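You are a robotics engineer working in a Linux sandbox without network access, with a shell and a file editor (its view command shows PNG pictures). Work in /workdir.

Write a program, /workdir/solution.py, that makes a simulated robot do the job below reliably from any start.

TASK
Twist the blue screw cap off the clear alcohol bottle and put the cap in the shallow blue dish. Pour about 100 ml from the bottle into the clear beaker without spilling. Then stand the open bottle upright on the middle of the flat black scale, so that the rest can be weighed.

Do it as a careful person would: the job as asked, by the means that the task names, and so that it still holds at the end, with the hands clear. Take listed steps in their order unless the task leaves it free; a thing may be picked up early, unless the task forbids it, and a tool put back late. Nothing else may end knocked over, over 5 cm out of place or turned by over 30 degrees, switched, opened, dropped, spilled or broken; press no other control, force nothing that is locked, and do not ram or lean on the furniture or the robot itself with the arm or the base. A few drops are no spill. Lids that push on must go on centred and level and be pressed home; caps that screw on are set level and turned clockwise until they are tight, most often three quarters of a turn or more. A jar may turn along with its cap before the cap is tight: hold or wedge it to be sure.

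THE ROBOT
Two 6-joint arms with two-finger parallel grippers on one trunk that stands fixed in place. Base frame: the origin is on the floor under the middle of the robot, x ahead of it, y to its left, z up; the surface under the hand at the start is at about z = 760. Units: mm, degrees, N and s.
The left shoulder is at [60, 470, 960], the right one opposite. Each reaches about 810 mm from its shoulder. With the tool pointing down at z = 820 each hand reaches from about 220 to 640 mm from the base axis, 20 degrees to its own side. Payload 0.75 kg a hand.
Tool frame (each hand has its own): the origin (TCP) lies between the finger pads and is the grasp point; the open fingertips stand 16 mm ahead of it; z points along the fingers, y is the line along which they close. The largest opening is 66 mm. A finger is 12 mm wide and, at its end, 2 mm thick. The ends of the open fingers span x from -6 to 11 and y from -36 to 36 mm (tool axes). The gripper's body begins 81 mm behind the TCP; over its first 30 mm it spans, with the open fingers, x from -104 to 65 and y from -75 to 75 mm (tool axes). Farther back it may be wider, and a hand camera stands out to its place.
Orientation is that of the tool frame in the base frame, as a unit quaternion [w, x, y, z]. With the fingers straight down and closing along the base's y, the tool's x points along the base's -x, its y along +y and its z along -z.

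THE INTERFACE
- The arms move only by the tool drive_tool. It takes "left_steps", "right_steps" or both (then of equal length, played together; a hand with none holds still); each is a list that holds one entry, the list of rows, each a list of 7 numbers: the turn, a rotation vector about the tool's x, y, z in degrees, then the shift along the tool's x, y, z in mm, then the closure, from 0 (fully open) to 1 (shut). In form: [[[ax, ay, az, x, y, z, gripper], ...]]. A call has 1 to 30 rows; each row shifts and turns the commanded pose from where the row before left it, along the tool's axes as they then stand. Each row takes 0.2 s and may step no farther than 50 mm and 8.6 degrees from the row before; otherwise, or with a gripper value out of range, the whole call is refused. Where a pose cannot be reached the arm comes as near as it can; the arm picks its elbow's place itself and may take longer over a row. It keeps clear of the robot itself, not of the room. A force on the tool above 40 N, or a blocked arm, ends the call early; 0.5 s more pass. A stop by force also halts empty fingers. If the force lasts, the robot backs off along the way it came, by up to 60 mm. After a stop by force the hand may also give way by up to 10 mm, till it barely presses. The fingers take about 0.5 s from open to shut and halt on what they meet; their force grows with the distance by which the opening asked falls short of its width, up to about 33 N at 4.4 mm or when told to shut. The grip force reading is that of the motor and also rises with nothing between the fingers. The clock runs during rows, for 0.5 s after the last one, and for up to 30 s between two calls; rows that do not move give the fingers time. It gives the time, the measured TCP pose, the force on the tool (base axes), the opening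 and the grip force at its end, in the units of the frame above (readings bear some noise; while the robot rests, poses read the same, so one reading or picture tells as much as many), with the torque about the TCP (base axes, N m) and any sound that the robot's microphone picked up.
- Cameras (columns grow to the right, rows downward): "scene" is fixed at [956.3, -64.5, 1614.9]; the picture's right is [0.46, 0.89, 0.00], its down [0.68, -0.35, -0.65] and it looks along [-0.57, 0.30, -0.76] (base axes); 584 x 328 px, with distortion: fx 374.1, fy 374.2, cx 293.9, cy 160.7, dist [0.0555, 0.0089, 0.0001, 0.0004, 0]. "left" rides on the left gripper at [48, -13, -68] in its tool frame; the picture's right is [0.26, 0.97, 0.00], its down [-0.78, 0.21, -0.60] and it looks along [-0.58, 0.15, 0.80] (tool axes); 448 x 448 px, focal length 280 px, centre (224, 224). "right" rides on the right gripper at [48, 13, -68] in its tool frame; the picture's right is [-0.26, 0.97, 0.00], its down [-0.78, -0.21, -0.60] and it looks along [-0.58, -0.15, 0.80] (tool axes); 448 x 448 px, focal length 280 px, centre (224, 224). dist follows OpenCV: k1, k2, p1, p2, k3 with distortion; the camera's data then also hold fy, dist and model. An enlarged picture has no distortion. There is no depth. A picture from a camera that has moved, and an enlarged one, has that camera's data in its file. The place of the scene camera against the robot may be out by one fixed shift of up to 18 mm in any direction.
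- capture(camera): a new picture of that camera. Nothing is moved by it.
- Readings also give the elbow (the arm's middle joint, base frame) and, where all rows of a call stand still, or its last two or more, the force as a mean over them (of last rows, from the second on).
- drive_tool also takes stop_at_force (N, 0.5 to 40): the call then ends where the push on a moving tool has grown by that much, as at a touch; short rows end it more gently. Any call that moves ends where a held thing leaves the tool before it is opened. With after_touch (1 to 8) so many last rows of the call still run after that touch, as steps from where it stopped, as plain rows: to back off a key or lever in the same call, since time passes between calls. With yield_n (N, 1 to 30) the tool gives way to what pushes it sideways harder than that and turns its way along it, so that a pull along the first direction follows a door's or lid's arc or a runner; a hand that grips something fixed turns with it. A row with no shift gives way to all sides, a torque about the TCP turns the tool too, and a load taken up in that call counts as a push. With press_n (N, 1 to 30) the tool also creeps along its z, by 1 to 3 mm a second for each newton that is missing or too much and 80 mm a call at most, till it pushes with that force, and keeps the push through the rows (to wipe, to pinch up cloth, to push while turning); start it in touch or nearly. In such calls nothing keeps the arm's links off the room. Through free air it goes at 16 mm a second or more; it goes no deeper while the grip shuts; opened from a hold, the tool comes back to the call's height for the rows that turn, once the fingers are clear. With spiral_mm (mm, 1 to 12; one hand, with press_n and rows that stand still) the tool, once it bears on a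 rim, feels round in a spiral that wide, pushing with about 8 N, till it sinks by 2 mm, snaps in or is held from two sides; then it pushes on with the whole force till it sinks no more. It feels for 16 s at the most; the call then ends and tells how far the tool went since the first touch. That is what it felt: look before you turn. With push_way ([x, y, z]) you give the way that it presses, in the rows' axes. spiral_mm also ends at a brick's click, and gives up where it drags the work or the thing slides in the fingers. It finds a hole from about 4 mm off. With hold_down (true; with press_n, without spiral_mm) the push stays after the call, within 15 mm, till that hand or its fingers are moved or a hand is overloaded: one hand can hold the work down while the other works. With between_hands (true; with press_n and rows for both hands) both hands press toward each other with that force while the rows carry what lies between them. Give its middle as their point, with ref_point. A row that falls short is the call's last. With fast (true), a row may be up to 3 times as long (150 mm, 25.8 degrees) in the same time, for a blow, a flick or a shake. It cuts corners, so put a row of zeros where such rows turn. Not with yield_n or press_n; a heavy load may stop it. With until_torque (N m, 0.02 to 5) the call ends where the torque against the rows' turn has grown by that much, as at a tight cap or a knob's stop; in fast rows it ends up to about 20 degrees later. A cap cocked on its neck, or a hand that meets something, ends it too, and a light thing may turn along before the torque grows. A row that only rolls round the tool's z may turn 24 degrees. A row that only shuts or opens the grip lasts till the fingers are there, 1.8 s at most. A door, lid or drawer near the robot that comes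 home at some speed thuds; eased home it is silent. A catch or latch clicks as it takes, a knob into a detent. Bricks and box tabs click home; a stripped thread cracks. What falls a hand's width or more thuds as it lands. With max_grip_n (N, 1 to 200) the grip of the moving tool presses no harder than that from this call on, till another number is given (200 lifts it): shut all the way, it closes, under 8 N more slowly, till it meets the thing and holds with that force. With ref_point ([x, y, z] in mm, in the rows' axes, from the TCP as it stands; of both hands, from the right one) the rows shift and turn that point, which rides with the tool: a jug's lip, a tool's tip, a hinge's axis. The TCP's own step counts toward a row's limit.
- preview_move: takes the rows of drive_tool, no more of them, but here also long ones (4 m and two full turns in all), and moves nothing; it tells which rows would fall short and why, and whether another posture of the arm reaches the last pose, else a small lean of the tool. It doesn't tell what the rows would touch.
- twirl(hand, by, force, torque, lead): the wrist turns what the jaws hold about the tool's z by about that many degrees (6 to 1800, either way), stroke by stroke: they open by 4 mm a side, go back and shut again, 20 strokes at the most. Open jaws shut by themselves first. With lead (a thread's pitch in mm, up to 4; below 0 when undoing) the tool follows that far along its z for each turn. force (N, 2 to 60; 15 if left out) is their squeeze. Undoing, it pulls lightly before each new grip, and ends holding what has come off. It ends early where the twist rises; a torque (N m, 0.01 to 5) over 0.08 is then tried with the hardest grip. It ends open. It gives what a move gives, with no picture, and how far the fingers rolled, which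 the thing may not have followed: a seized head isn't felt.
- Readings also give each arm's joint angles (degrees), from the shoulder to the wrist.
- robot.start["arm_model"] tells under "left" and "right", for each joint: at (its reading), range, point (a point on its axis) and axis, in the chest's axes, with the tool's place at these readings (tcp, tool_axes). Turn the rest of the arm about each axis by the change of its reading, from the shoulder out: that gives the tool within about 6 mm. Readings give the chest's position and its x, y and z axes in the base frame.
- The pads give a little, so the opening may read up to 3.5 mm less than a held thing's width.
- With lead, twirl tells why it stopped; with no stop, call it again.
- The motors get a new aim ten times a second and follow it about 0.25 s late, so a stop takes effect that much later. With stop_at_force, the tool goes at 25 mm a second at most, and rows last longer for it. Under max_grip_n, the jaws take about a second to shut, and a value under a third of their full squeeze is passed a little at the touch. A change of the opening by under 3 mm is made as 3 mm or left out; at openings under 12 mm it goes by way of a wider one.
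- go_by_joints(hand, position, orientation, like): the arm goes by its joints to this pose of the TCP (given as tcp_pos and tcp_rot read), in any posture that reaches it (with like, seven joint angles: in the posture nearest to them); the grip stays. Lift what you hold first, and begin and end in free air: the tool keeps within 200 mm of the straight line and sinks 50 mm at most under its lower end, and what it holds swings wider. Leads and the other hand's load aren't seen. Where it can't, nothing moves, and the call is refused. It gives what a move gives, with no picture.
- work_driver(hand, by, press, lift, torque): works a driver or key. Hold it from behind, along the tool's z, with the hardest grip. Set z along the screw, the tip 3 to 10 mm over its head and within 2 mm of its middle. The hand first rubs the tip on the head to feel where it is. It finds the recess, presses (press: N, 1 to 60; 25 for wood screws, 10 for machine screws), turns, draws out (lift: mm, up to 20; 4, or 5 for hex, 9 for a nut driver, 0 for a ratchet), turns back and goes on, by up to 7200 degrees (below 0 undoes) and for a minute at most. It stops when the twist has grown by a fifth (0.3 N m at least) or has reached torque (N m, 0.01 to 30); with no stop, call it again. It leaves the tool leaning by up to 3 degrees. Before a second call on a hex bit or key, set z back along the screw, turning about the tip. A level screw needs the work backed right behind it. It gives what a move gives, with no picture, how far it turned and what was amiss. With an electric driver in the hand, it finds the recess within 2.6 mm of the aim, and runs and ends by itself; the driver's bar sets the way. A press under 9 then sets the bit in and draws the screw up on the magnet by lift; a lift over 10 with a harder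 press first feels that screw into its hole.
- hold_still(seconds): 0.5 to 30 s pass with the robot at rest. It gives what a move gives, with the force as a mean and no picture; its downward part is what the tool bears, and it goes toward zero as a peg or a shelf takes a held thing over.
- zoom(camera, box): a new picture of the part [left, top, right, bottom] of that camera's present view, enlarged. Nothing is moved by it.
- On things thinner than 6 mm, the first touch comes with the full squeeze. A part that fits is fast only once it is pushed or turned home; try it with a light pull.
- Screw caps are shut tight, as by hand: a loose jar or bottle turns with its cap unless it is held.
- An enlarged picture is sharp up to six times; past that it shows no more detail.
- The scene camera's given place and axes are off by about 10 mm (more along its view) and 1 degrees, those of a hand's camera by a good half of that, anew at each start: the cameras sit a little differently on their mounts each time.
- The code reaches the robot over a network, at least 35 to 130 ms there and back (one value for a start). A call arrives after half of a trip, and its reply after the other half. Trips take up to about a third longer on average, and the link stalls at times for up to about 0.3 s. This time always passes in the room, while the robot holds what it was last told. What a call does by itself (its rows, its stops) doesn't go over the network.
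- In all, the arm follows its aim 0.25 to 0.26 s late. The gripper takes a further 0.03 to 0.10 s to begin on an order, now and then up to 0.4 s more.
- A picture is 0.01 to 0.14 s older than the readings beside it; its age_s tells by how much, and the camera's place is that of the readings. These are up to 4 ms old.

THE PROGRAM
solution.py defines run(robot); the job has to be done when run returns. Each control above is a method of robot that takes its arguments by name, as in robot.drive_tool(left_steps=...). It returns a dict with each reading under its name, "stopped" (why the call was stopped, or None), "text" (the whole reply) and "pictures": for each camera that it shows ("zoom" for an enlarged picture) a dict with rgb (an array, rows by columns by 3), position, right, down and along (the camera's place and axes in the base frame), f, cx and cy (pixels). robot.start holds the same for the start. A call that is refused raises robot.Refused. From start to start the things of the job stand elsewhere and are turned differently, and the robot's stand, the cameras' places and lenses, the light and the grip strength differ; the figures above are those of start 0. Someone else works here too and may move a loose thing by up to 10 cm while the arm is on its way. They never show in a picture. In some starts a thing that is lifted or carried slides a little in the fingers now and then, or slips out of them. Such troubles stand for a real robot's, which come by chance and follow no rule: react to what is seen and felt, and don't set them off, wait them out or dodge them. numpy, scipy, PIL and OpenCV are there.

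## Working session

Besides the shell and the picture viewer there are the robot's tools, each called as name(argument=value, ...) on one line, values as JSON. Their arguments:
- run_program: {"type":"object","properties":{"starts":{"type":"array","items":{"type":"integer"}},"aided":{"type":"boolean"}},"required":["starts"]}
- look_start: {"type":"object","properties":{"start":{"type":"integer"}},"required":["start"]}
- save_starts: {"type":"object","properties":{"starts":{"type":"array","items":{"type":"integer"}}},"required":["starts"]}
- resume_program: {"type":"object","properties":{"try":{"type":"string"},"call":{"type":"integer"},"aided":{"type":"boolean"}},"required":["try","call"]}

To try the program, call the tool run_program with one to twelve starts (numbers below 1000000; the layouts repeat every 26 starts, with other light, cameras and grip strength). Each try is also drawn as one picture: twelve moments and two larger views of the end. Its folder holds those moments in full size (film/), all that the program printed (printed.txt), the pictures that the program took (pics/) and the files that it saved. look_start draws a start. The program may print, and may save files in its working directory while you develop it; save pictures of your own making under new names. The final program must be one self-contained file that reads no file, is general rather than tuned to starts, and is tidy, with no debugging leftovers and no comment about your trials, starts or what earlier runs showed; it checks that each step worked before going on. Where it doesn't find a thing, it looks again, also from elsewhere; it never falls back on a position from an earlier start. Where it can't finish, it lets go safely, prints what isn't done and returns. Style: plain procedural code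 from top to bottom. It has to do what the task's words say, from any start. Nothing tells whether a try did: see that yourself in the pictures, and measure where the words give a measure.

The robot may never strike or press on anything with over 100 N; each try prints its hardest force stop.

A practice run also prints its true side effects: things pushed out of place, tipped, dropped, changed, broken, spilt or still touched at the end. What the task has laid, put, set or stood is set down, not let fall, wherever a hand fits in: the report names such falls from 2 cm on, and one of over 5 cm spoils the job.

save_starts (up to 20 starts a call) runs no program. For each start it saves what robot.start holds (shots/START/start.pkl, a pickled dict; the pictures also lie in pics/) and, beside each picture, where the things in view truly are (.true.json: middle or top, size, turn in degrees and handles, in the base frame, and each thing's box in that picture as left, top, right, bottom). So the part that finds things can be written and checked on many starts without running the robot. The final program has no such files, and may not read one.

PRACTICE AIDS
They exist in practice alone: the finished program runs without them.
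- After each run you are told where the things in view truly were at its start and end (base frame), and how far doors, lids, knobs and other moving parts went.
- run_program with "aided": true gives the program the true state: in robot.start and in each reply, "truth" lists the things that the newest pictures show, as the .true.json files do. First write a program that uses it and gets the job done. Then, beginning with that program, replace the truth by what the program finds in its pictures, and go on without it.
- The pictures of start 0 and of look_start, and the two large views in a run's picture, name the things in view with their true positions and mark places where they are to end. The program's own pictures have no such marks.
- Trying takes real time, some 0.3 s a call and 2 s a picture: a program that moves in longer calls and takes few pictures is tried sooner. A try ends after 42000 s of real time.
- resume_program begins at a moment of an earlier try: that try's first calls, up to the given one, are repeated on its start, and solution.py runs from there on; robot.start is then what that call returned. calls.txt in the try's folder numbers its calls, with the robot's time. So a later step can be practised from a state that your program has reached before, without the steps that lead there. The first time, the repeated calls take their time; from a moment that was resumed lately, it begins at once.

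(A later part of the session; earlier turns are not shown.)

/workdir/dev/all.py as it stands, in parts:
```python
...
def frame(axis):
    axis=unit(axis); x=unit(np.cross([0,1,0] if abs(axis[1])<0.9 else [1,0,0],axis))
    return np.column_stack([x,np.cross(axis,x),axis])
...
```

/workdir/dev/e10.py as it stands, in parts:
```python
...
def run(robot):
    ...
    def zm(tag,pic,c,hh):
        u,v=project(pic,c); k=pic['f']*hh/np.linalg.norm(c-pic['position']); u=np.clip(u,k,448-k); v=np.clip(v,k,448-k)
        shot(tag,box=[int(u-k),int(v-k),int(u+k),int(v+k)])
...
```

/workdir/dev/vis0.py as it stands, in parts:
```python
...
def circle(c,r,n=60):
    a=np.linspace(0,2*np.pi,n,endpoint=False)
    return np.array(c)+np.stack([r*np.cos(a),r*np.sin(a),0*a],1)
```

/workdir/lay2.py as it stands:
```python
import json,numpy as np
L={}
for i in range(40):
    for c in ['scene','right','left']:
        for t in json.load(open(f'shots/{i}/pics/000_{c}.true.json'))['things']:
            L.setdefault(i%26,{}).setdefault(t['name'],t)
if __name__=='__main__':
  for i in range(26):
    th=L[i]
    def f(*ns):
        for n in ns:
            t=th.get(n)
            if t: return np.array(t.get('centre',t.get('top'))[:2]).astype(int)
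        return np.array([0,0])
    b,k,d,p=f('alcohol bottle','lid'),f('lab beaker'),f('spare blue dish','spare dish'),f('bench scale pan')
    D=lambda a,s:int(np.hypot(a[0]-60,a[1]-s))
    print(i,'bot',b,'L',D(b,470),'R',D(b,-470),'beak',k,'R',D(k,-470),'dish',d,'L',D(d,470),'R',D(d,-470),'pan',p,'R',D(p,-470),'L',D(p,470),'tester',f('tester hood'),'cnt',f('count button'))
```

View /tmp/m.png

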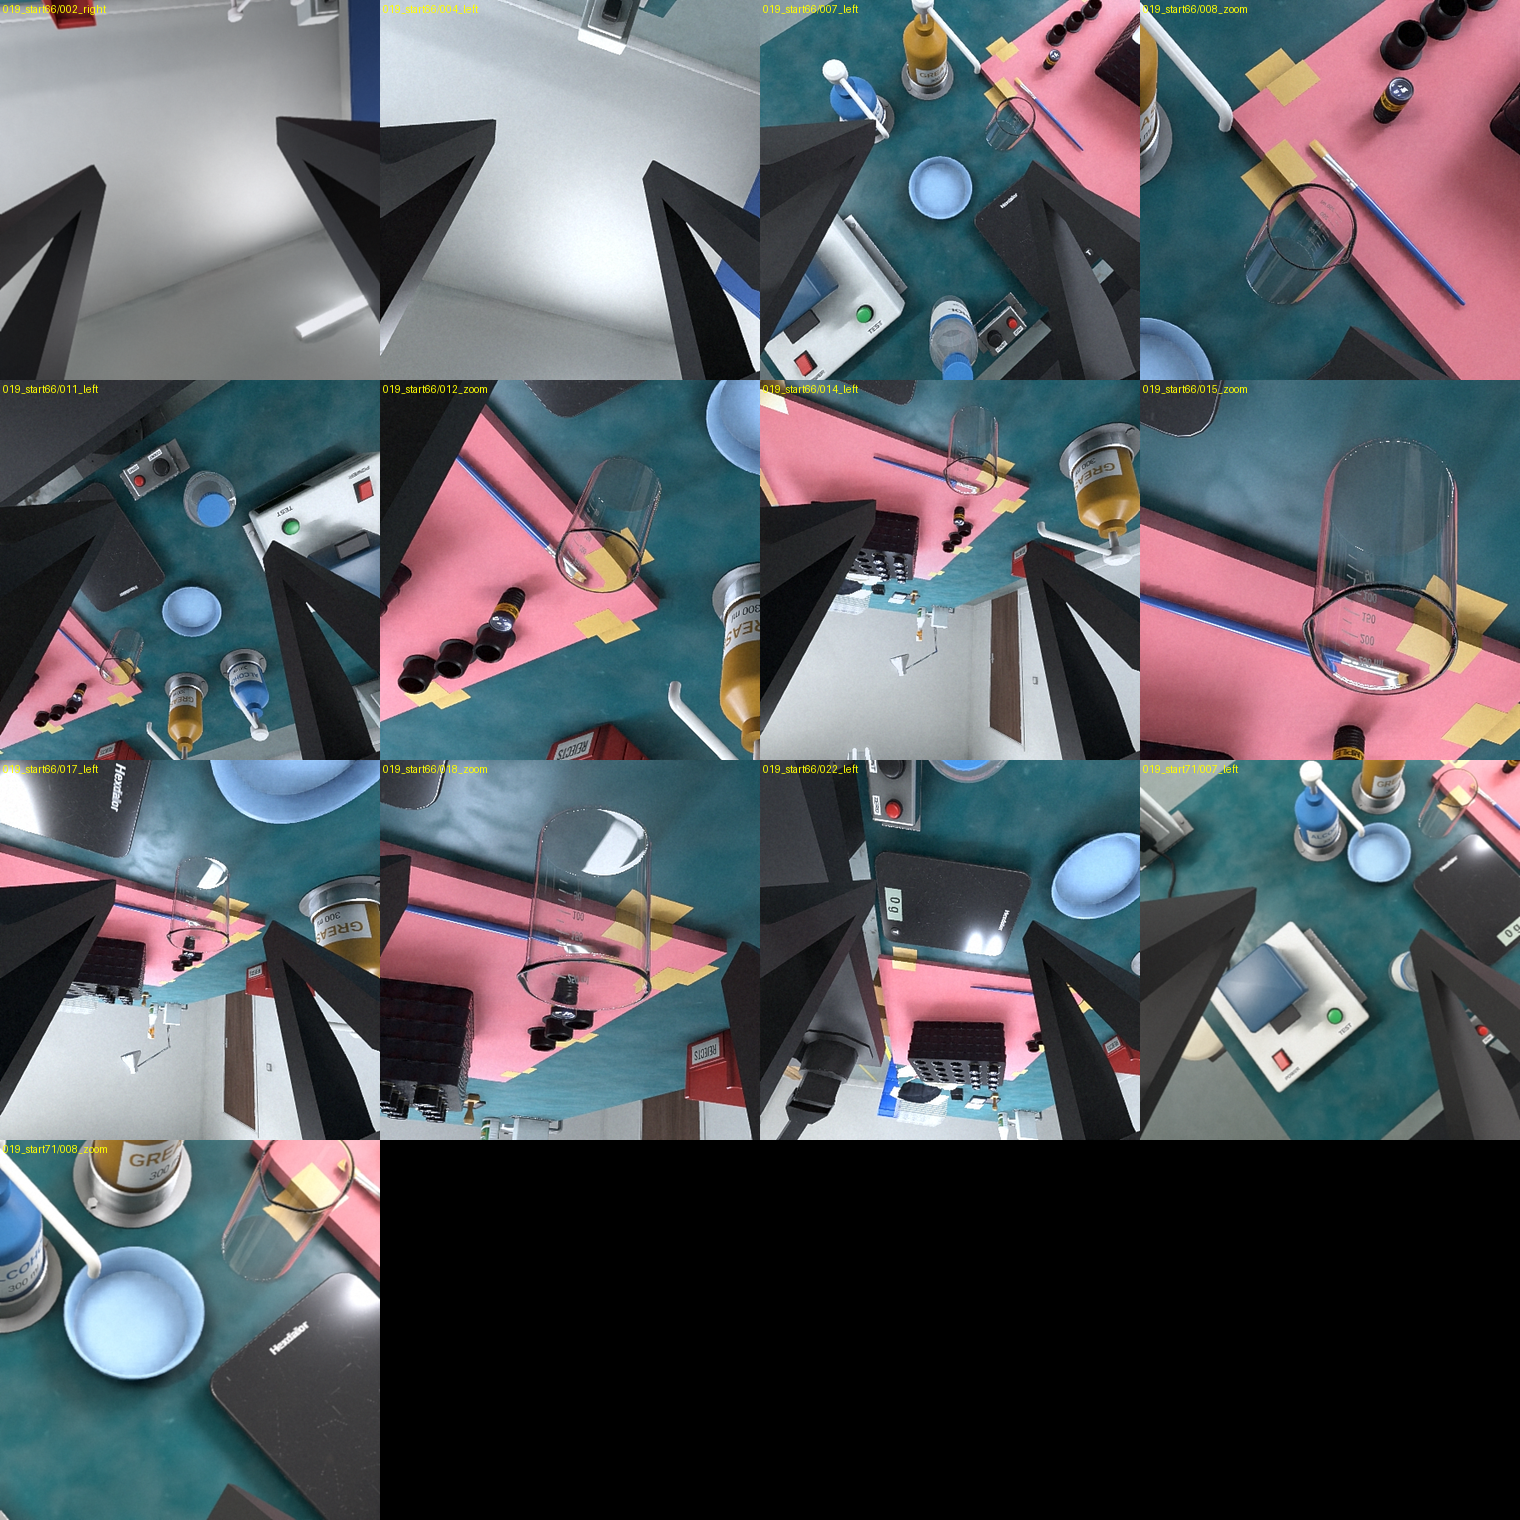

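```bash
cd /workdir; mkdir -p src; cat > src/a_head.py <<'E'
"""Uncap the alcohol bottle, put the cap in the dish, pour 100 ml into the beaker, stand the bottle on the scale.

The right hand holds the bottle throughout; the left hand turns the cap and then serves as the eye.
An arm's readings are off by centimetres, so every approach is steered by what a hand camera sees.
Units are mm and degrees. A "pose" is a pair of a position and a rotation matrix.
"""
import cv2
import numpy as np
from scipy.optimize import least_squares
from scipy.spatial.transform import Rotation

UP = np.array([0.0, 0.0, 1.0])
LEVEL = np.eye(3)
TABLE = 760.0

# The robot
SHOULDER = {"left": np.array([60.0, 470.0, 960.0]), "right": np.array([60.0, -470.0, 960.0])}
MIRROR = {"left": -1, "right": 1}
UPPER_ARM, ELBOW_OFFSET, FOREARM, HAND = 300.0, 59.5, 300.0, 199.7
JOINT_RANGE = np.array([[-175, -104, -99, 2, -175, -105, -175], [175, 70, 99, 178, 175, 126, 175]], float)
OPENING = 66.0

# The things; heights are from each thing's foot
BODY_R, LABEL_LOW, BAND_LOW, BAND_HIGH = 34.0, 39.1, 99.7, 115.0
RING_R, RING_H, MOUTH_R, MOUTH_H = 16.7, 170.9, 14.0, 188.0
CAP_R, CAP_LOW, CAP_TOP = 16.8, 175.0, 191.0
DISH_R, DISH_H, DISH_FLOOR = 60.0, 24.5, 4.0
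BEAKER_R, BEAKER_H, RIM_R = 34.6, 94.0, 34.6
SCALE_LONG, SCALE_WIDE, SCALE_H, PAN_SHIFT = 220.0, 170.0, 18.0, 18.0


class Trouble(Exception):
    """A step did not work."""


# ---------------------------------------------------------------- geometry

def unit(v):
    return np.asarray(v, float) / max(np.linalg.norm(v), 1e-9)


def turn(vector):
    return Rotation.from_rotvec(np.asarray(vector, float), degrees=True).as_matrix()


def turn_of(rot):
    return Rotation.from_matrix(rot).as_rotvec(degrees=True)


def heading(azimuth):
    return turn(UP * azimuth)[:, 0]


def azimuth_of(v):
    return np.degrees(np.arctan2(v[1], v[0]))


def gap(a, b):
    """Distance along the table."""
    return np.linalg.norm((np.asarray(a) - b)[:2])


def swing(a, b):
    """The shortest rotation that takes the direction a to b."""
    axis = np.cross(a, b)
    return turn(unit(axis) * np.degrees(np.arctan2(np.linalg.norm(axis), a @ b)))


def pointing(azimuth, pitch):
    """A tool that points `pitch` below level, with level jaws and its camera underneath."""
    return turn(UP * azimuth) @ turn([0, 90 + pitch, 0])
E
cat > src/c_vision.py <<'E'


# ---------------------------------------------------------------- finding outlines in pictures

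def project(pic, points):
    d = np.asarray(points, float) - pic["position"]
    depth = np.maximum(d @ pic["along"], 1.0)
    return np.stack([pic["f"] * (d @ pic["right"]) / depth + pic["cx"] - 0.5,
                     pic["f"] * (d @ pic["down"]) / depth + pic["cy"] - 0.5], -1)


def sample(image, pixels):
    flat = np.asarray(pixels, np.float32).reshape(-1, pixels.shape[-2], 2)
    values = cv2.remap(image, flat, None, cv2.INTER_LINEAR, borderMode=cv2.BORDER_REPLICATE)
    return values.reshape(pixels.shape[:-1] + image.shape[2:])


def in_view(pic, pixels):
    """Which pixels are inside the picture and not behind the hand's own fingers."""
    return sample(pic["free"], pixels) > 0.9


def camera_mount(hand):
    """The pose of a hand camera in its tool's frame."""
    side = MIRROR[hand]
    along = unit([-0.5769, -0.1531 * side, 0.8024])
    down = unit(np.cross(along, [-0.256 * side, 0.9667, 0]))
    return np.array([47.5, 12.6 * side, -68.1]), np.column_stack([np.cross(down, along), down, along])


def finger_corners(side, width):
    """Along the outer and the inner edge of a finger, from its root to its tip and back."""
    corners = np.array([[10.22, 12.71, -10], [4.9, 1.93, 16], [-4.9, 0, 16], [-17.94, 3.54, -20]])
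    return (corners + [0, width / 2, 0]) * [1, side, 1]


def prepare(pic, hand=None, width=OPENING, mount_error=np.zeros(3)):
    """Add colour channels, the tool's pose and the part of the view that the fingers leave free."""
    pic = dict(pic, **{k: np.asarray(pic[k], float) for k in ("position", "right", "down", "along")})
    red, green, blue = cv2.split(cv2.GaussianBlur(pic["rgb"].astype(np.float32), (0, 0), 0.8))
    grey = (red + green + blue) / 3
    closed = cv2.morphologyEx(grey, cv2.MORPH_CLOSE, cv2.getStructuringElement(cv2.MORPH_ELLIPSE, (9, 9)))
    pic.update(grey=grey, blue=blue - green, pale=blue, tint=np.abs(green - red),
               line=100 * (closed - grey) / (closed + 20), free=np.zeros_like(grey))
    pic["free"][2:-2, 2:-2] = 1
    if hand:
        offset, axes = camera_mount(hand)
        rot = Rotation.from_matrix(np.column_stack([pic["right"], pic["down"], pic["along"]]) @ axes.T).as_matrix()
        pic["tool"] = (pic["position"] - rot @ offset, rot)
        pic["position"] = pic["position"] + rot @ mount_error
        for side in (-1, 1) if width else ():
            a, b, c, d = finger_corners(side, width)
            shape = np.array([b + 2.2 * (a - b), b, c, c + 2.5 * (d - c), a + [-25, 40 * side, -60]])
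            hull = cv2.convexHull(project(pic, shape @ rot.T + pic["tool"][0]).astype(np.int32))
            cv2.fillConvexPoly(pic["free"], hull, 0)
            cv2.polylines(pic["free"], [hull], True, 0, int(pic["f"] / 35))
    return pic


# An outline is a list of strokes (points, tangents, normals, channel) in a thing's own frame, as seen
# from `eye`. The channel grows along the normal; "~grey" may go either way, "line" is a thin dark line.

def arc(eye, radius, height, part, brighter, channel, count=24):
    facing = np.arctan2(eye[1], eye[0])
    half = np.arccos(min(radius / max(gap(eye, 0), 1e-6), 1))
    first, last = {"front": (-0.88 * half, 0.88 * half), "back": (half + 0.1, 2 * np.pi - half - 0.1),
                   "all": (0, 2 * np.pi * (1 - 1 / count))}[part]
    angle = facing + np.linspace(first, last, count)
    out = np.stack([np.cos(angle), np.sin(angle), 0 * angle], 1)
    normal = {"in": -out, "up": 0 * out + UP, "down": 0 * out - UP}[brighter]
    return [(radius * out + height * UP, np.cross(UP, out), normal, channel)] if last - first > 0.5 else []


def segment(a, b, normal, channel, count):
    a, b = np.asarray(a, float), np.asarray(b, float)
    return [(np.linspace(a, b, count), np.tile(unit(b - a), (count, 1)), np.tile(normal, (count, 1)), channel)]


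def flanks(eye, radius, low, high, channel, count):
    strokes = []
    for side in (-1, 1) if gap(eye, 0) > 1.05 * radius else ():
        out = heading(azimuth_of(eye) + side * np.degrees(np.arccos(radius / gap(eye, 0))))
        strokes += segment(radius * out + low * UP, radius * out + high * UP, -out, channel, count)
    return strokes


def finger_outline(eye):
    strokes = []
    for side in (-1, 1):
        a, b, c, d = finger_corners(side, OPENING)
        for p, q, normal, count in ((b, a, [1, 0.3 * side, 0.3], 20), (b - [0, 1.88 * side, 0], c, [0, -side, 0.3], 8),
                                    (c, d, [0, -side, 0], 20)):
            strokes += segment(p + 0.12 * (q - p), p + 0.88 * (q - p), normal, "grey", count)
    return strokes


def cap_outline(eye):
    top, ring = ("back", "front") if eye[2] > CAP_TOP else ("front", "back")
    return (flanks(eye, CAP_R, CAP_LOW + 2, CAP_TOP - 2, "blue", 8) + arc(eye, RING_R, RING_H, ring, "in", "blue")
            + arc(eye, CAP_R - 0.35, CAP_TOP, top, "in" if top == "back" else "down", "blue", 30))


def label_outline(eye):
    return (arc(eye, BODY_R, BAND_HIGH, "front", "down", "blue") + arc(eye, BODY_R, BAND_LOW, "front", "up", "blue")
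            + flanks(eye, BODY_R, BAND_LOW + 2, BAND_HIGH - 2, "blue", 6)
            + arc(eye, BODY_R, LABEL_LOW, "front", "up", "grey", 12)
            + flanks(eye, BODY_R, LABEL_LOW + 4, BAND_LOW - 4, "~grey", 8))


def bottle_outline(eye):
    return cap_outline(eye) + label_outline(eye)


def dish_outline(eye):
    return arc(eye, DISH_R, DISH_H, "all", "in", "pale", 72)


def rim_outline(eye):
    return arc(eye, RIM_R, BEAKER_H, "all", "in", "line", 60)


def scale_outline(eye):
    strokes = []
    for out, half, across in ((LEVEL[0], SCALE_LONG / 2, SCALE_WIDE / 2), (LEVEL[1], SCALE_WIDE / 2, SCALE_LONG / 2)):
        for side in (out, -out):
            middle = half * side + UP * (2 if eye @ side > half else SCALE_H - 1)
            way = np.cross(UP, side) * (across - 16)
            strokes += segment(middle - way, middle + way, side, "tint", 24)
    return strokes


def strokes_in_picture(pic, outline, pos, rot):
    """The outline's points, their pixels, the normals in the picture and each point's channel."""
    strokes = outline(rot.T @ (pic["position"] - pos))
    points, tangents, normals = (np.vstack([s[i] for s in strokes]) for i in range(3))
    pixels, ahead, aside = (project(pic, p @ rot.T + pos) for p in (points, points + tangents, points + normals))
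    across = (ahead - pixels)[:, ::-1] * [-1, 1]
    across /= np.linalg.norm(across, axis=1, keepdims=True) + 1e-9
    across *= np.where((across * (aside - pixels)).sum(1) < 0, -1, 1)[:, None]
    return points, pixels, across, np.concatenate([[s[3]] * len(s[0]) for s in strokes])


def nearest_edges(pic, channel, pixels, across, span):
    """How far along each normal the clearest edge within `span` lies, and how strong it is."""
    steps = np.arange(-span, span + 0.01, 0.5)
    at = pixels[:, None] + steps[:, None] * across[:, None]
    image, half = pic[channel.strip("~")], 0.5 * across[:, None]
    strength = sample(image, at) / 3 if channel == "line" else sample(image, at + half) - sample(image, at - half)
    strength = np.abs(strength) if channel[0] == "~" else strength
    peak = np.clip(np.argmax(strength * (1 - 0.4 * (steps / span) ** 2), 1), 1, len(steps) - 2)
    a, b, c = (strength[np.arange(len(peak)), peak + i] for i in (-1, 0, 1))
    return steps[peak] + 0.5 * np.clip((a - c) / (2 * np.minimum(a - 2 * b + c, -1e-6)), -1, 1), b


def fit(pic, outline, pos, rot, span=8.0, lean=4.0):
    """Move and lean the outline onto the picture's edges; "match" is the share of its seen points that lie on one."""
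    pivot = np.vstack([s[0] for s in outline(rot.T @ (pic["position"] - pos))]).mean(0)

    def placed(x):
        leaned = rot @ turn(x[3:])
        return pos + rot @ pivot + x[:3] - leaned @ pivot, leaned

    x = np.zeros(6)
    for reach in (span, 0.6 * span, max(0.35 * span, 3), 2):
        points, pixels, across, channels = strokes_in_picture(pic, outline, *placed(x))
        shift, strength = np.zeros((2, len(points)))
        for channel in set(channels):
            some = channels == channel
            shift[some], strength[some] = nearest_edges(pic, channel, pixels[some], across[some], reach)
        seen = in_view(pic, pixels)
        found = seen & (strength > 2)
        edges = pixels + shift[:, None] * across

        def misfit(x):
            p, r = placed(x)
            return np.r_[((project(pic, points @ r.T + p) - edges) * across).sum(1)[found],
                         x[:3] / 200, x[3:5] / lean, x[5] / 30]

        solved = least_squares(misfit, x, loss="cauchy", f_scale=max(reach / 5, 0.5))
        x = solved.x
    hits = np.abs(solved.fun[:-6]) < 1.0
    return {"pos": placed(x)[0], "rot": placed(x)[1], "match": hits.sum() / max(seen.sum(), 0.6 * len(seen))}


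def edge_map(pic, channel, blur):
    """Gradients of a channel, softly cut off so that faint and strong edges count nearly alike."""
    image = cv2.GaussianBlur(pic[channel.strip("~")], (0, 0), blur)
    if channel == "line":
        peak = image - cv2.GaussianBlur(image, (0, 0), 3 * blur)
        return peak / np.hypot(peak, 3) * pic["free"]
    slope = np.dstack([cv2.Sobel(image, cv2.CV_32F, 1, 0), cv2.Sobel(image, cv2.CV_32F, 0, 1)]) * blur / 8
    return slope / np.sqrt((slope ** 2).sum(2, keepdims=True) + 2.0 ** 2) * pic["free"][..., None]


def locate(pic, outline, pos, rot=LEVEL, wide=30.0, deep=30.0, lean=4.0, yaws=(0,), keep=4):
    """Search a thing within `wide` across and `deep` along the line of sight, and fit it."""
    middle = np.vstack([s[0] for s in outline(rot.T @ (pic["position"] - pos))]).mean(0)
    sight = pos + rot @ middle - pic["position"]
    pixel = np.linalg.norm(sight) / pic["f"]
    step = max(2.5 * pixel, wide / 28)
    side = np.arange(-wide, wide + step / 2, step)
    shifts = np.stack(np.meshgrid(side, side, np.linspace(-deep, deep, 5)), -1).reshape(-1, 3)
    shifts = shifts @ swing(UP, unit(sight)).T
    maps, scores = {}, np.zeros((len(yaws), len(shifts)))
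    for score, yaw in zip(scores, yaws):
        turned = rot @ turn(UP * yaw)
        points, _, across, channels = strokes_in_picture(pic, outline, pos, turned)
        for channel in set(channels):
            some = np.flatnonzero(channels == channel)[::2]
            if channel not in maps:
                maps[channel] = edge_map(pic, channel, 0.6 * step / pixel)
            value = sample(maps[channel], project(pic, points[some] @ turned.T + pos + shifts[:, None]))
            value = value if channel == "line" else (value * across[some]).sum(2)
            score += (np.abs(value) - 0.3 if channel[0] == "~" else value).sum(1)
    fits = []
    for _ in range(keep):
        i, j = np.unravel_index(np.argmax(scores), scores.shape)
        fits.append(fit(pic, outline, pos + shifts[j], rot @ turn(UP * yaws[i]), 3.5 * step / pixel, lean))
        scores[:, np.linalg.norm(shifts - shifts[j], axis=1) < 4 * step] = -np.inf
    return max(fits, key=lambda f: f["match"])
E
cat > dev/off.py <<'E'
import sys,glob,json,os,time; sys.path.insert(0,'/workdir')
import numpy as np,cv2
np.set_printoptions(precision=1,suppress=True,linewidth=170)
from lay2 import L
exec(''.join(open(f).read() for f in sorted(glob.glob('/workdir/src/*.py'))))
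def load(f):
    d=json.load(open(f[:-4]+'.json')); d['rgb']=cv2.imread(f)[:,:,::-1].copy(); return d
def true(start):
    th=L[start%26]; g=lambda *ns:[np.array([*th[n].get('centre',th[n].get('top'))[:2],760.]) for n in ns if n in th][0]
    return dict(bottle=g('alcohol bottle','lid'),beaker=g('lab beaker'),dish=g('spare blue dish','spare dish'),scale=g('bench scale pan')-[18,0,0])
def overlay(pic,items,S=1,mask=True):
    im=pic['rgb'].copy()
    if mask: im[pic['free']<0.5]=im[pic['free']<0.5]//2+np.array([40,0,40],np.uint8)
    im=cv2.resize(im,None,fx=S,fy=S,interpolation=cv2.INTER_CUBIC)
    for o,f in items:
        for u,v in strokes_in_picture(pic,o,f['pos'],f['rot'])[1]: cv2.circle(im,(int((u+.5)*S),int((v+.5)*S)),0 if S<1.5 else 1,(0,255,0) if f['match']>.6 else (255,0,0),-1)
    return im
def sheet(ims,cols,out='/tmp/m.png',scale=1):
    H=max(i.shape[0] for i in ims);W=max(i.shape[1] for i in ims)
    ims=[cv2.copyMakeBorder(i,0,H-i.shape[0],0,W-i.shape[1],0) for i in ims]
    ims=ims+[ims[0]*0]*(-len(ims)%cols)
    m=np.vstack([np.hstack(ims[i:i+cols]) for i in range(0,len(ims),cols)])
    cv2.imwrite(out,cv2.resize(m,None,fx=scale,fy=scale,interpolation=cv2.INTER_AREA)[:,:,::-1])
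def label(im,t): cv2.putText(im,t,(4,16),0,0.5,(255,255,0),1); return im
E
cat > /tmp/t1.py <<'E'
exec(open('/workdir/dev/off.py').read())
ims=[]
for d in sorted(glob.glob('runs/019_start*')):
    st=int(d.split('start')[1]); T=true(st); fs=sorted(glob.glob(d+'/pics/*.png'))[3:]
    err={}
    for h,f in (('right',fs[0]),('left',fs[1])):
        pic=prepare(load(f),h,0); c=locate(pic,finger_outline,*pic['tool'],15,8,0.01); err[h]=pic['tool'][1].T@(pic['tool'][0]-c['pos'])
        print(st,h,err[h],round(c['match'],2),turn_of(pic['tool'][1].T@c['rot']),end=' ')
    print()
    for f,tag in ((fs[2],'A'),(fs[4],'B')):
        pic=prepare(load(f),'left',66,err['left']); items=[]; t=time.time()
        for n,o,yaws in (('bottle',bottle_outline,(0,)),('dish',dish_outline,(0,)),('beaker',rim_outline,(0,)),('scale',scale_outline,range(-12,13,6))):
            c=locate(pic,o,T[n]+[30,-40,0],LEVEL,130,40,yaws=yaws); items.append((o,c))
            print(f"   {tag} {n[:4]} {c['match']:.2f} {(c['pos']-T[n]).round().astype(int)} {(c['rot'][:2,2]*57.3).round().astype(int)}",end='')
        print(f' {time.time()-t:.1f}s')
        if tag=='B': ims.append(label(overlay(pic,items),str(st)))
sheet(ims,4,scale=0.9)
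E
python3 /tmp/t1.py
```

```text
52 right [-1.6  1.   2. ] 1.0 [ 0.  -0.  -0.3] 52 left [  2.  -10.1  -6.4] 1.0 [-0.  -0.   0.4] 
   A bott 0.71 [-36  -4 -10] [6 2]   A dish 1.00 [-31   2   1] [4 2]   A beak 0.72 [-43  24  35] [11  0]   A scal 0.80 [-24   0  41] [5 0] 0.7s
   B bott 0.89 [-16  19  -6] [ 3 -1]   B dish 1.00 [-15  27   0] [ 2 -1]   B beak 0.75 [ 17   5 -29] [-1  0]   B scal 0.59 [ 29 -22 -70] [ 1 -1] 0.6s
54 right [-2.2  5.8 -0.9] 1.0 [ 0.  -0.  -0.3] 54 left [-5.  -9.3  0.4] 0.99 [-0.  -0.   0.9] 
   A bott 0.61 [19 15  4] [-3 -3]   A dish 1.00 [11 17  9] [-4 -2]   A beak 0.85 [  9   1 -19] [-4  0]   A scal 0.97 [ 10   9 -30] [-3  5] 0.6s
   B bott 0.89 [19 -8 13] [-3 -2]   B dish 1.00 [ 6 -4 21] [-4 -1]   B beak 0.78 [ 15 -24  -1] [-5  2]   B scal 0.45 [107 -82  93] [-1  1] 0.7s
56 right [-12.5  -4.7   1.2] 0.98 [0.  0.  0.1] 56 left [-9.   4.   7.4] 1.0 [0.  0.  0.4] 
   A bott 0.76 [-3 10  0] [ 1 -1]   A dish 1.00 [-8 10  4] [ 1 -1]   A beak 0.77 [  0   3 -16] [0 1]   A scal 0.82 [-4 13 19] [1 0] 0.6s
   B bott 0.89 [-4 12 -1] [ 1 -1]   B dish 1.00 [-13  14   4] [ 1 -1]   B beak 0.70 [ 1 24  2] [-5 -3]   B scal 0.63 [-12  12  10] [1 0] 0.6s
58 right [-6.8 -2.7 -6.4] 1.0 [-0.   0.  -0.2] 58 left [-2.2  1.1  6. ] 1.0 [ 0.  0. -0.] 
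   A bott 0.79 [-9 16 -4] [ 2 -1]   A dish 1.00 [-11  21  -1] [ 1 -2]   A beak 0.73 [ -7  18 -13] [0 0]   A scal 0.94 [-6 22 34] [2 0] 0.7s
   B bott 0.91 [-12  26  -2] [ 2 -3]   B dish 1.00 [-19  31  -4] [ 2 -3]   B beak 0.82 [  2  12 -36] [ 0 -1]   B scal 0.74 [-11  22  -4] [ 6 -1] 0.7s
60 right [-2.9 -1.1  5.7] 1.0 [-0.  -0.  -0.6] 60 left [-3.5  5.2  2.8] 1.0 [ 0.  -0.  -0.4] 
   A bott 0.80 [0 6 4] [ 0 -1]   A dish 1.00 [-3 11 14] [-1 -2]   A beak 0.62 [ 11   2 -18] [-1  0]   A scal 1.00 [ 5  7 -7] [-1  0] 0.6s
   B bott 0.88 [14 12  9] [-2 -1]   B dish 0.75 [ 44   3 -14] [-3 -6]   B beak 0.58 [ 27 -28 104] [-1  0]   B scal 0.92 [18 11 17] [6 2] 0.9s
64 right [-2.5 -2.1 -0.8] 1.0 [-0.  -0.   0.3] 64 left [-9.1  2.5  3.3] 1.0 [-0.  -0.   0.5] 
   A bott 0.66 [0 2 7] [0 0]   A dish 1.00 [-5  7 13] [0 0]   A beak 0.93 [  4 -16  -8] [-2  4]   A scal 0.83 [-1 -8  0] [0 2] 0.6s
   B bott 0.89 [3 1 4] [0 0]   B dish 1.00 [-6 11 13] [0 0]   B beak 0.84 [-218  326  210] [ -2 -27]   B scal 0.82 [ 17 -28 -23] [-1  1] 0.6s
65 right [-1.1  6.6 -2.6] 1.0 [-0.   0.  -0.4] 65 left [-3.1 -4.  -0. ] 1.0 [-0.  -0.   0.3] 
   A bott 0.62 [-18  -3   1] [3 1]   A dish 1.00 [-17   3  13] [2 1]   A beak 0.85 [ -5 -13 -10] [-2  0]   A scal 0.25 [163 -33 -12] [0 0] 0.6s
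   B bott 0.84 [-6 -6  5] [1 1]   B dish 0.79 [-6 -1 14] [0 2]   B beak 0.76 [-180  236  162] [ -1 -22]   B scal 0.47 [104  53  93] [ 1 -8] 0.7s
66 right [-8.5  0.3  7.9] 1.0 [ 0.   0.  -0.7] 66 left [-3.1 -1.5 -5.2] 1.0 [-0.  -0.   0.6] 
   A bott 0.95 [17 20  8] [-1 -3]   A dish 1.00 [10 18  9] [-2 -2]   A beak 0.95 [ 11   7 -22] [-2  1]   A scal 0.80 [  7  18 -55] [-1 -1] 0.6s
   B bott 0.56 [22 14  3] [-2 -3]   B dish 1.00 [13 13 15] [-3 -2]   B beak 0.83 [ 39  -9 -21] [-7  0]   B scal 1.00 [ 20  10 -13] [-4 -5] 0.7s
69 right [-1.4  3.2  4.6] 1.0 [ 0.  -0.  -0.3] 69 left [ 3.   2.2 -3.6] 1.0 [-0.  -0.   0.6] 
   A bott 0.84 [ 2 22 -1] [ 0 -2]   A dish 1.00 [-2 16  7] [ 0 -1]   A beak 0.88 [-12 -10 -29] [4 8]   A scal 0.89 [-5 21  6] [1 1] 0.7s
   B bott 0.91 [-6 10  2] [ 1 -1]   B dish 1.00 [-13   5   9] [ 1 -1]   B beak 0.82 [ -6 -11 -17] [-1  0]   B scal 0.59 [104 -93  88] [ 2 -1] 0.6s
71 right [ 8.  -0.5 -7.2] 1.0 [-0.  -0.  -0.2] 71 left [-2.9 -3.2  1.1] 1.0 [-0.   0.   0.5] 
   A bott 0.56 [-8 -7 17] [1 2]   A dish 0.97 [-15  -6  21] [1 3]   A beak 0.77 [ -8 -30   5] [0 5]   A scal 0.98 [-13 -18  15] [1 5] 0.6s
   B bott 0.93 [-20 -14   9] [2 2]   B dish 1.00 [-33  -9  15] [2 2]   B beak 0.78 [-10 -71 -22] [8 6]   B scal 0.31 [206 -18  45] [-1 -7] 0.6s
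72 right [ 7.   5.1 -6.1] 1.0 [-0.  -0.   0.7] 72 left [ 4.1 -8.1 -4.1] 1.0 [ 0.  -0.   0.3] 
   A bott 0.54 [ -7 -12  21] [2 2]   A dish 1.00 [-13  -5  16] [1 1]   A beak 0.70 [ -6 -13  -1] [1 1]   A scal 0.43 [140 -46 -21] [-7 -1] 0.6s
   B bott 0.20 [57 30 96] [-8  9]   B dish 1.00 [-11  -1  18] [1 2]   B beak 0.78 [  9 -22   0] [0 5]   B scal 0.27 [  35   53 -114] [0 0] 0.7s
75 right [ 1.7 -6.3  2.4] 1.0 [-0.  -0.  -0.6] 75 left [-16.3   1.5   5.6] 1.0 [ 0.   0.  -0.3] 
   A bott 0.75 [ 11 -13   5] [-2  2]   A dish 1.00 [ 7 -9 19] [-2  2]   A beak 0.68 [ 14 -18   0] [-2  0]   A scal 0.52 [138 -54 -18] [-6  0] 0.6s
   B bott 0.89 [ 11 -12   4] [-2  1]   B dish 0.85 [ 4 -6 20] [-2  1]   B beak 0.75 [ 24 -26   1] [-3  4]   B scal 0.64 [ 12 -16  10] [-2  1] 0.9s
```

View /tmp/m.png

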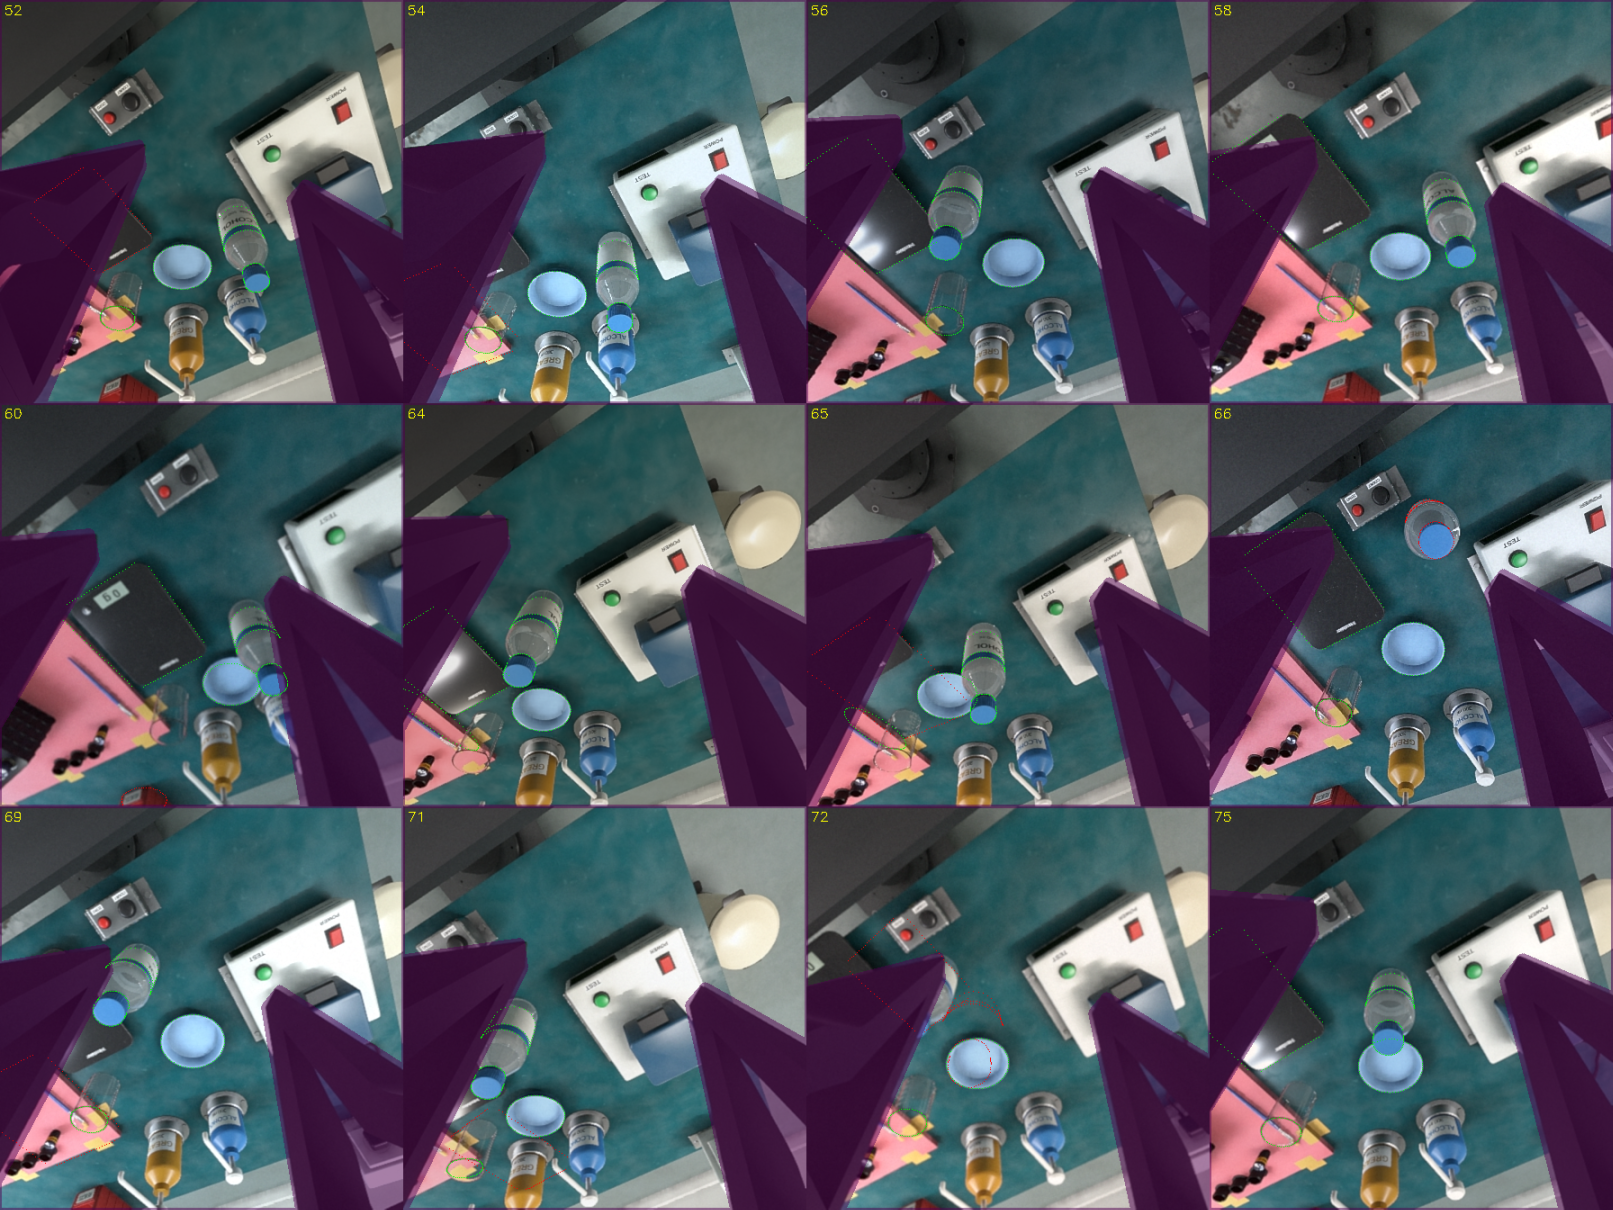

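```bash
cd /workdir; cat > /tmp/t2.py <<'E'
exec(open('/workdir/dev/off.py').read())
ims=[]
for f in ('runs/019_start66/pics/008_zoom.png','runs/019_start66/pics/015_zoom.png','runs/019_start66/pics/018_zoom.png','runs/019_start58/pics/015_zoom.png'):
    pic=prepare(load(f),'left',0); st=int(f.split('start')[1][:2]); T=true(st)
    c=locate(pic,rim_outline,T['beaker'],LEVEL,40,30); print(c['pos']-T['beaker'],c['match'],c['rot'][:2,2]*57.3)
    u,v=project(pic,c['pos']+c['rot']@[0,0,50]).astype(int); k=150 if '008' not in f else 100
    im=np.pad(pic['rgb'],((200,200),(200,200),(0,0)))[v+200-k:v+200+k,u+200-k:u+200+k]
    ims.append(cv2.resize(im,(750,750),interpolation=cv2.INTER_CUBIC)[::(1 if '008' in f else -1),::(1 if '008' in f else -1)])
sheet(ims,2)
E
python3 /tmp/t2.py
```

```text
[ 15.7   2.8 -22.8] 0.9333333333333333 [-2.8  0.3]
[ 15.   -6.4 -22.1] 0.6666666666666666 [-0.9 -0.2]
[-12.4  12.4  -2.2] 0.6333333333333333 [-0.6 -2.2]Traceback (most recent call last):
  File "/tmp/t2.py", line 4, in <module>
    pic=prepare(load(f),'left',0); st=int(f.split('start')[1][:2]); T=true(st)
                ~~~~^^^
  File "<string>", line 7, in load
FileNotFoundError: [Errno 2] No such file or directory: 'runs/019_start58/pics/015_zoom.json'
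```

View /tmp/m.png

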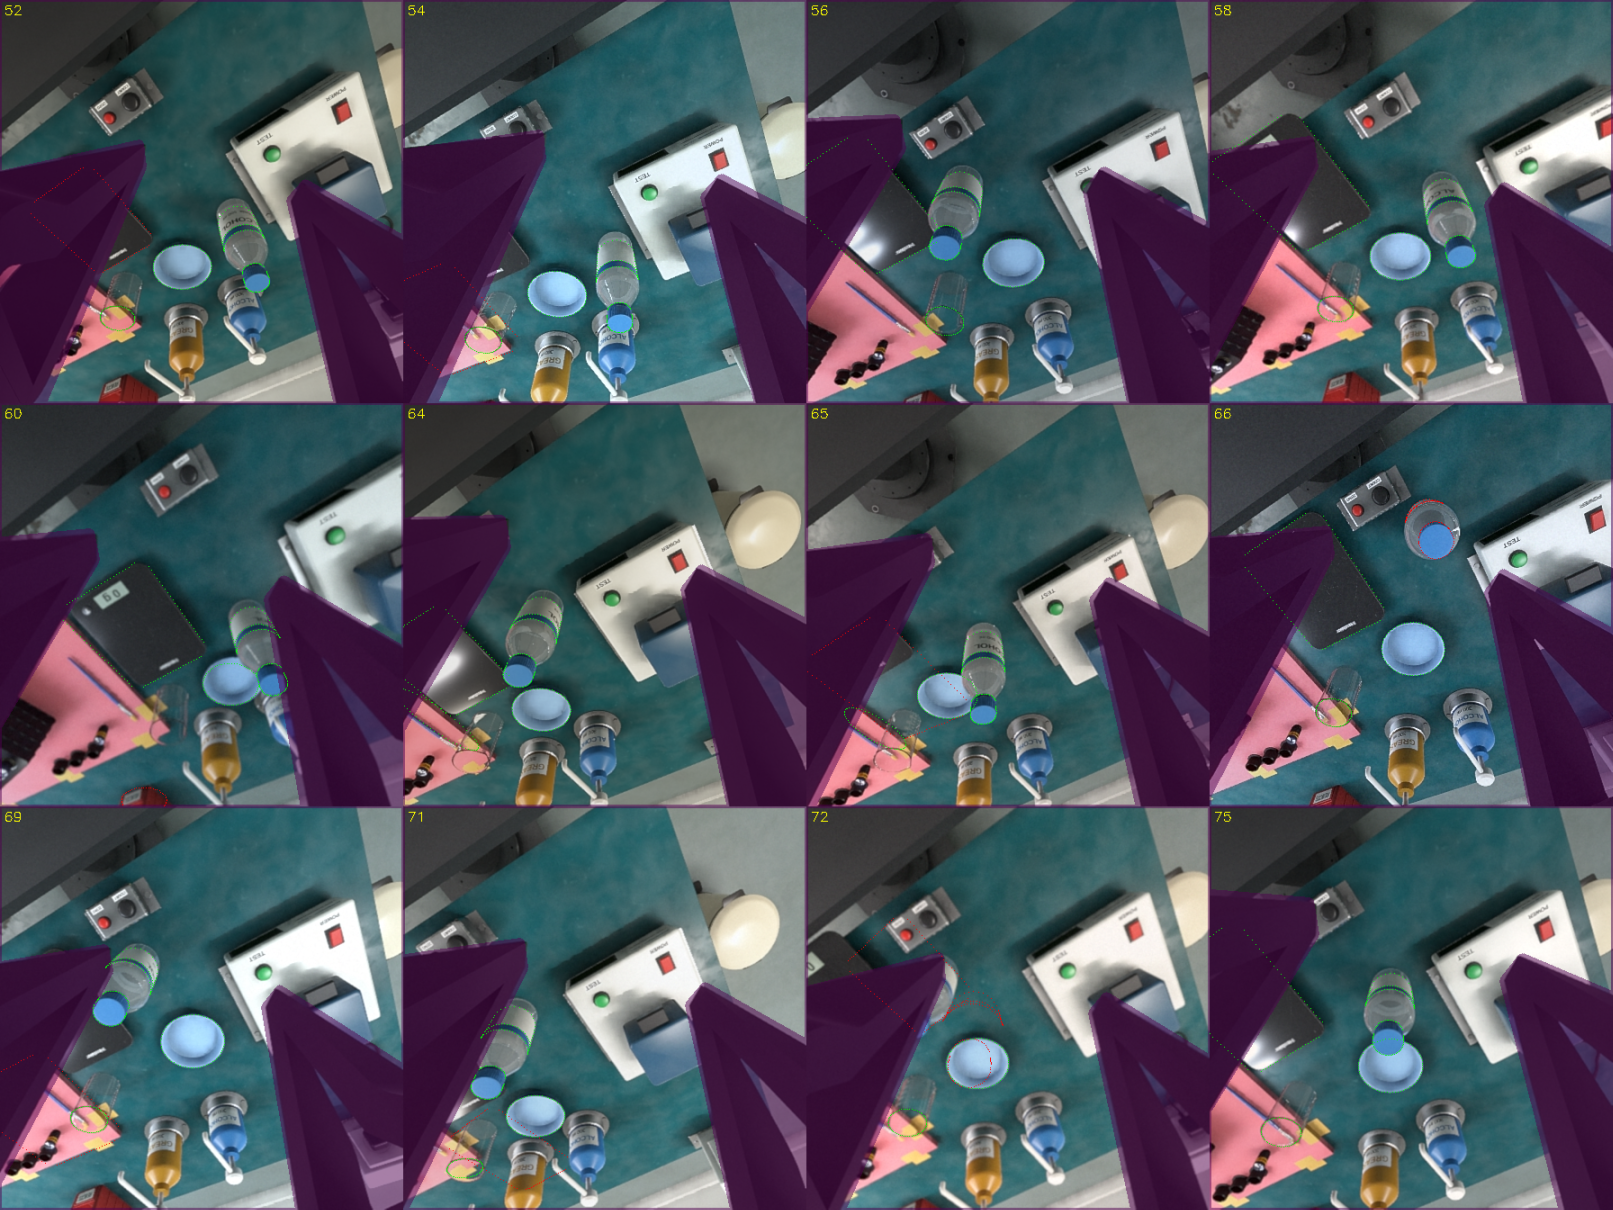

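```bash
cd /workdir; cat > /tmp/t2.py <<'E'
exec(open('/workdir/dev/off.py').read())
import pickle
ims=[]
for st,tag in ((66,'Az'),(66,'Whz'),(66,'Wz'),(58,'Whz')):
    pic=prepare(pickle.load(open(f'runs/019_start{st}/data.pkl','rb'))[1][tag],'left',0); T=true(st)
    c=locate(pic,rim_outline,T['beaker'],LEVEL,40,30); print(c['pos']-T['beaker'],c['match'],c['rot'][:2,2]*57.3)
    u,v=project(pic,c['pos']+c['rot']@[0,0,50]).astype(int); k=170 if tag!='Az' else 100; s=1 if tag=='Az' else -1
    im=np.pad(pic['rgb'],((200,200),(200,200),(0,0)))[v+200-k:v+200+k,u+200-k:u+200+k]
    ims.append(cv2.resize(im,(600,600),interpolation=cv2.INTER_CUBIC)[::s,::s])
sheet(ims,2)
E
python3 /tmp/t2.py
```

```text
[ 15.7   2.8 -22.8] 0.9333333333333333 [-2.8  0.3]
[ 15.   -6.4 -22.1] 0.6666666666666666 [-0.9 -0.2]
[-12.4  12.4  -2.2] 0.6333333333333333 [-0.6 -2.2]
[-12.4   8.9 -14.8] 0.75 [1.3 0.1]
```

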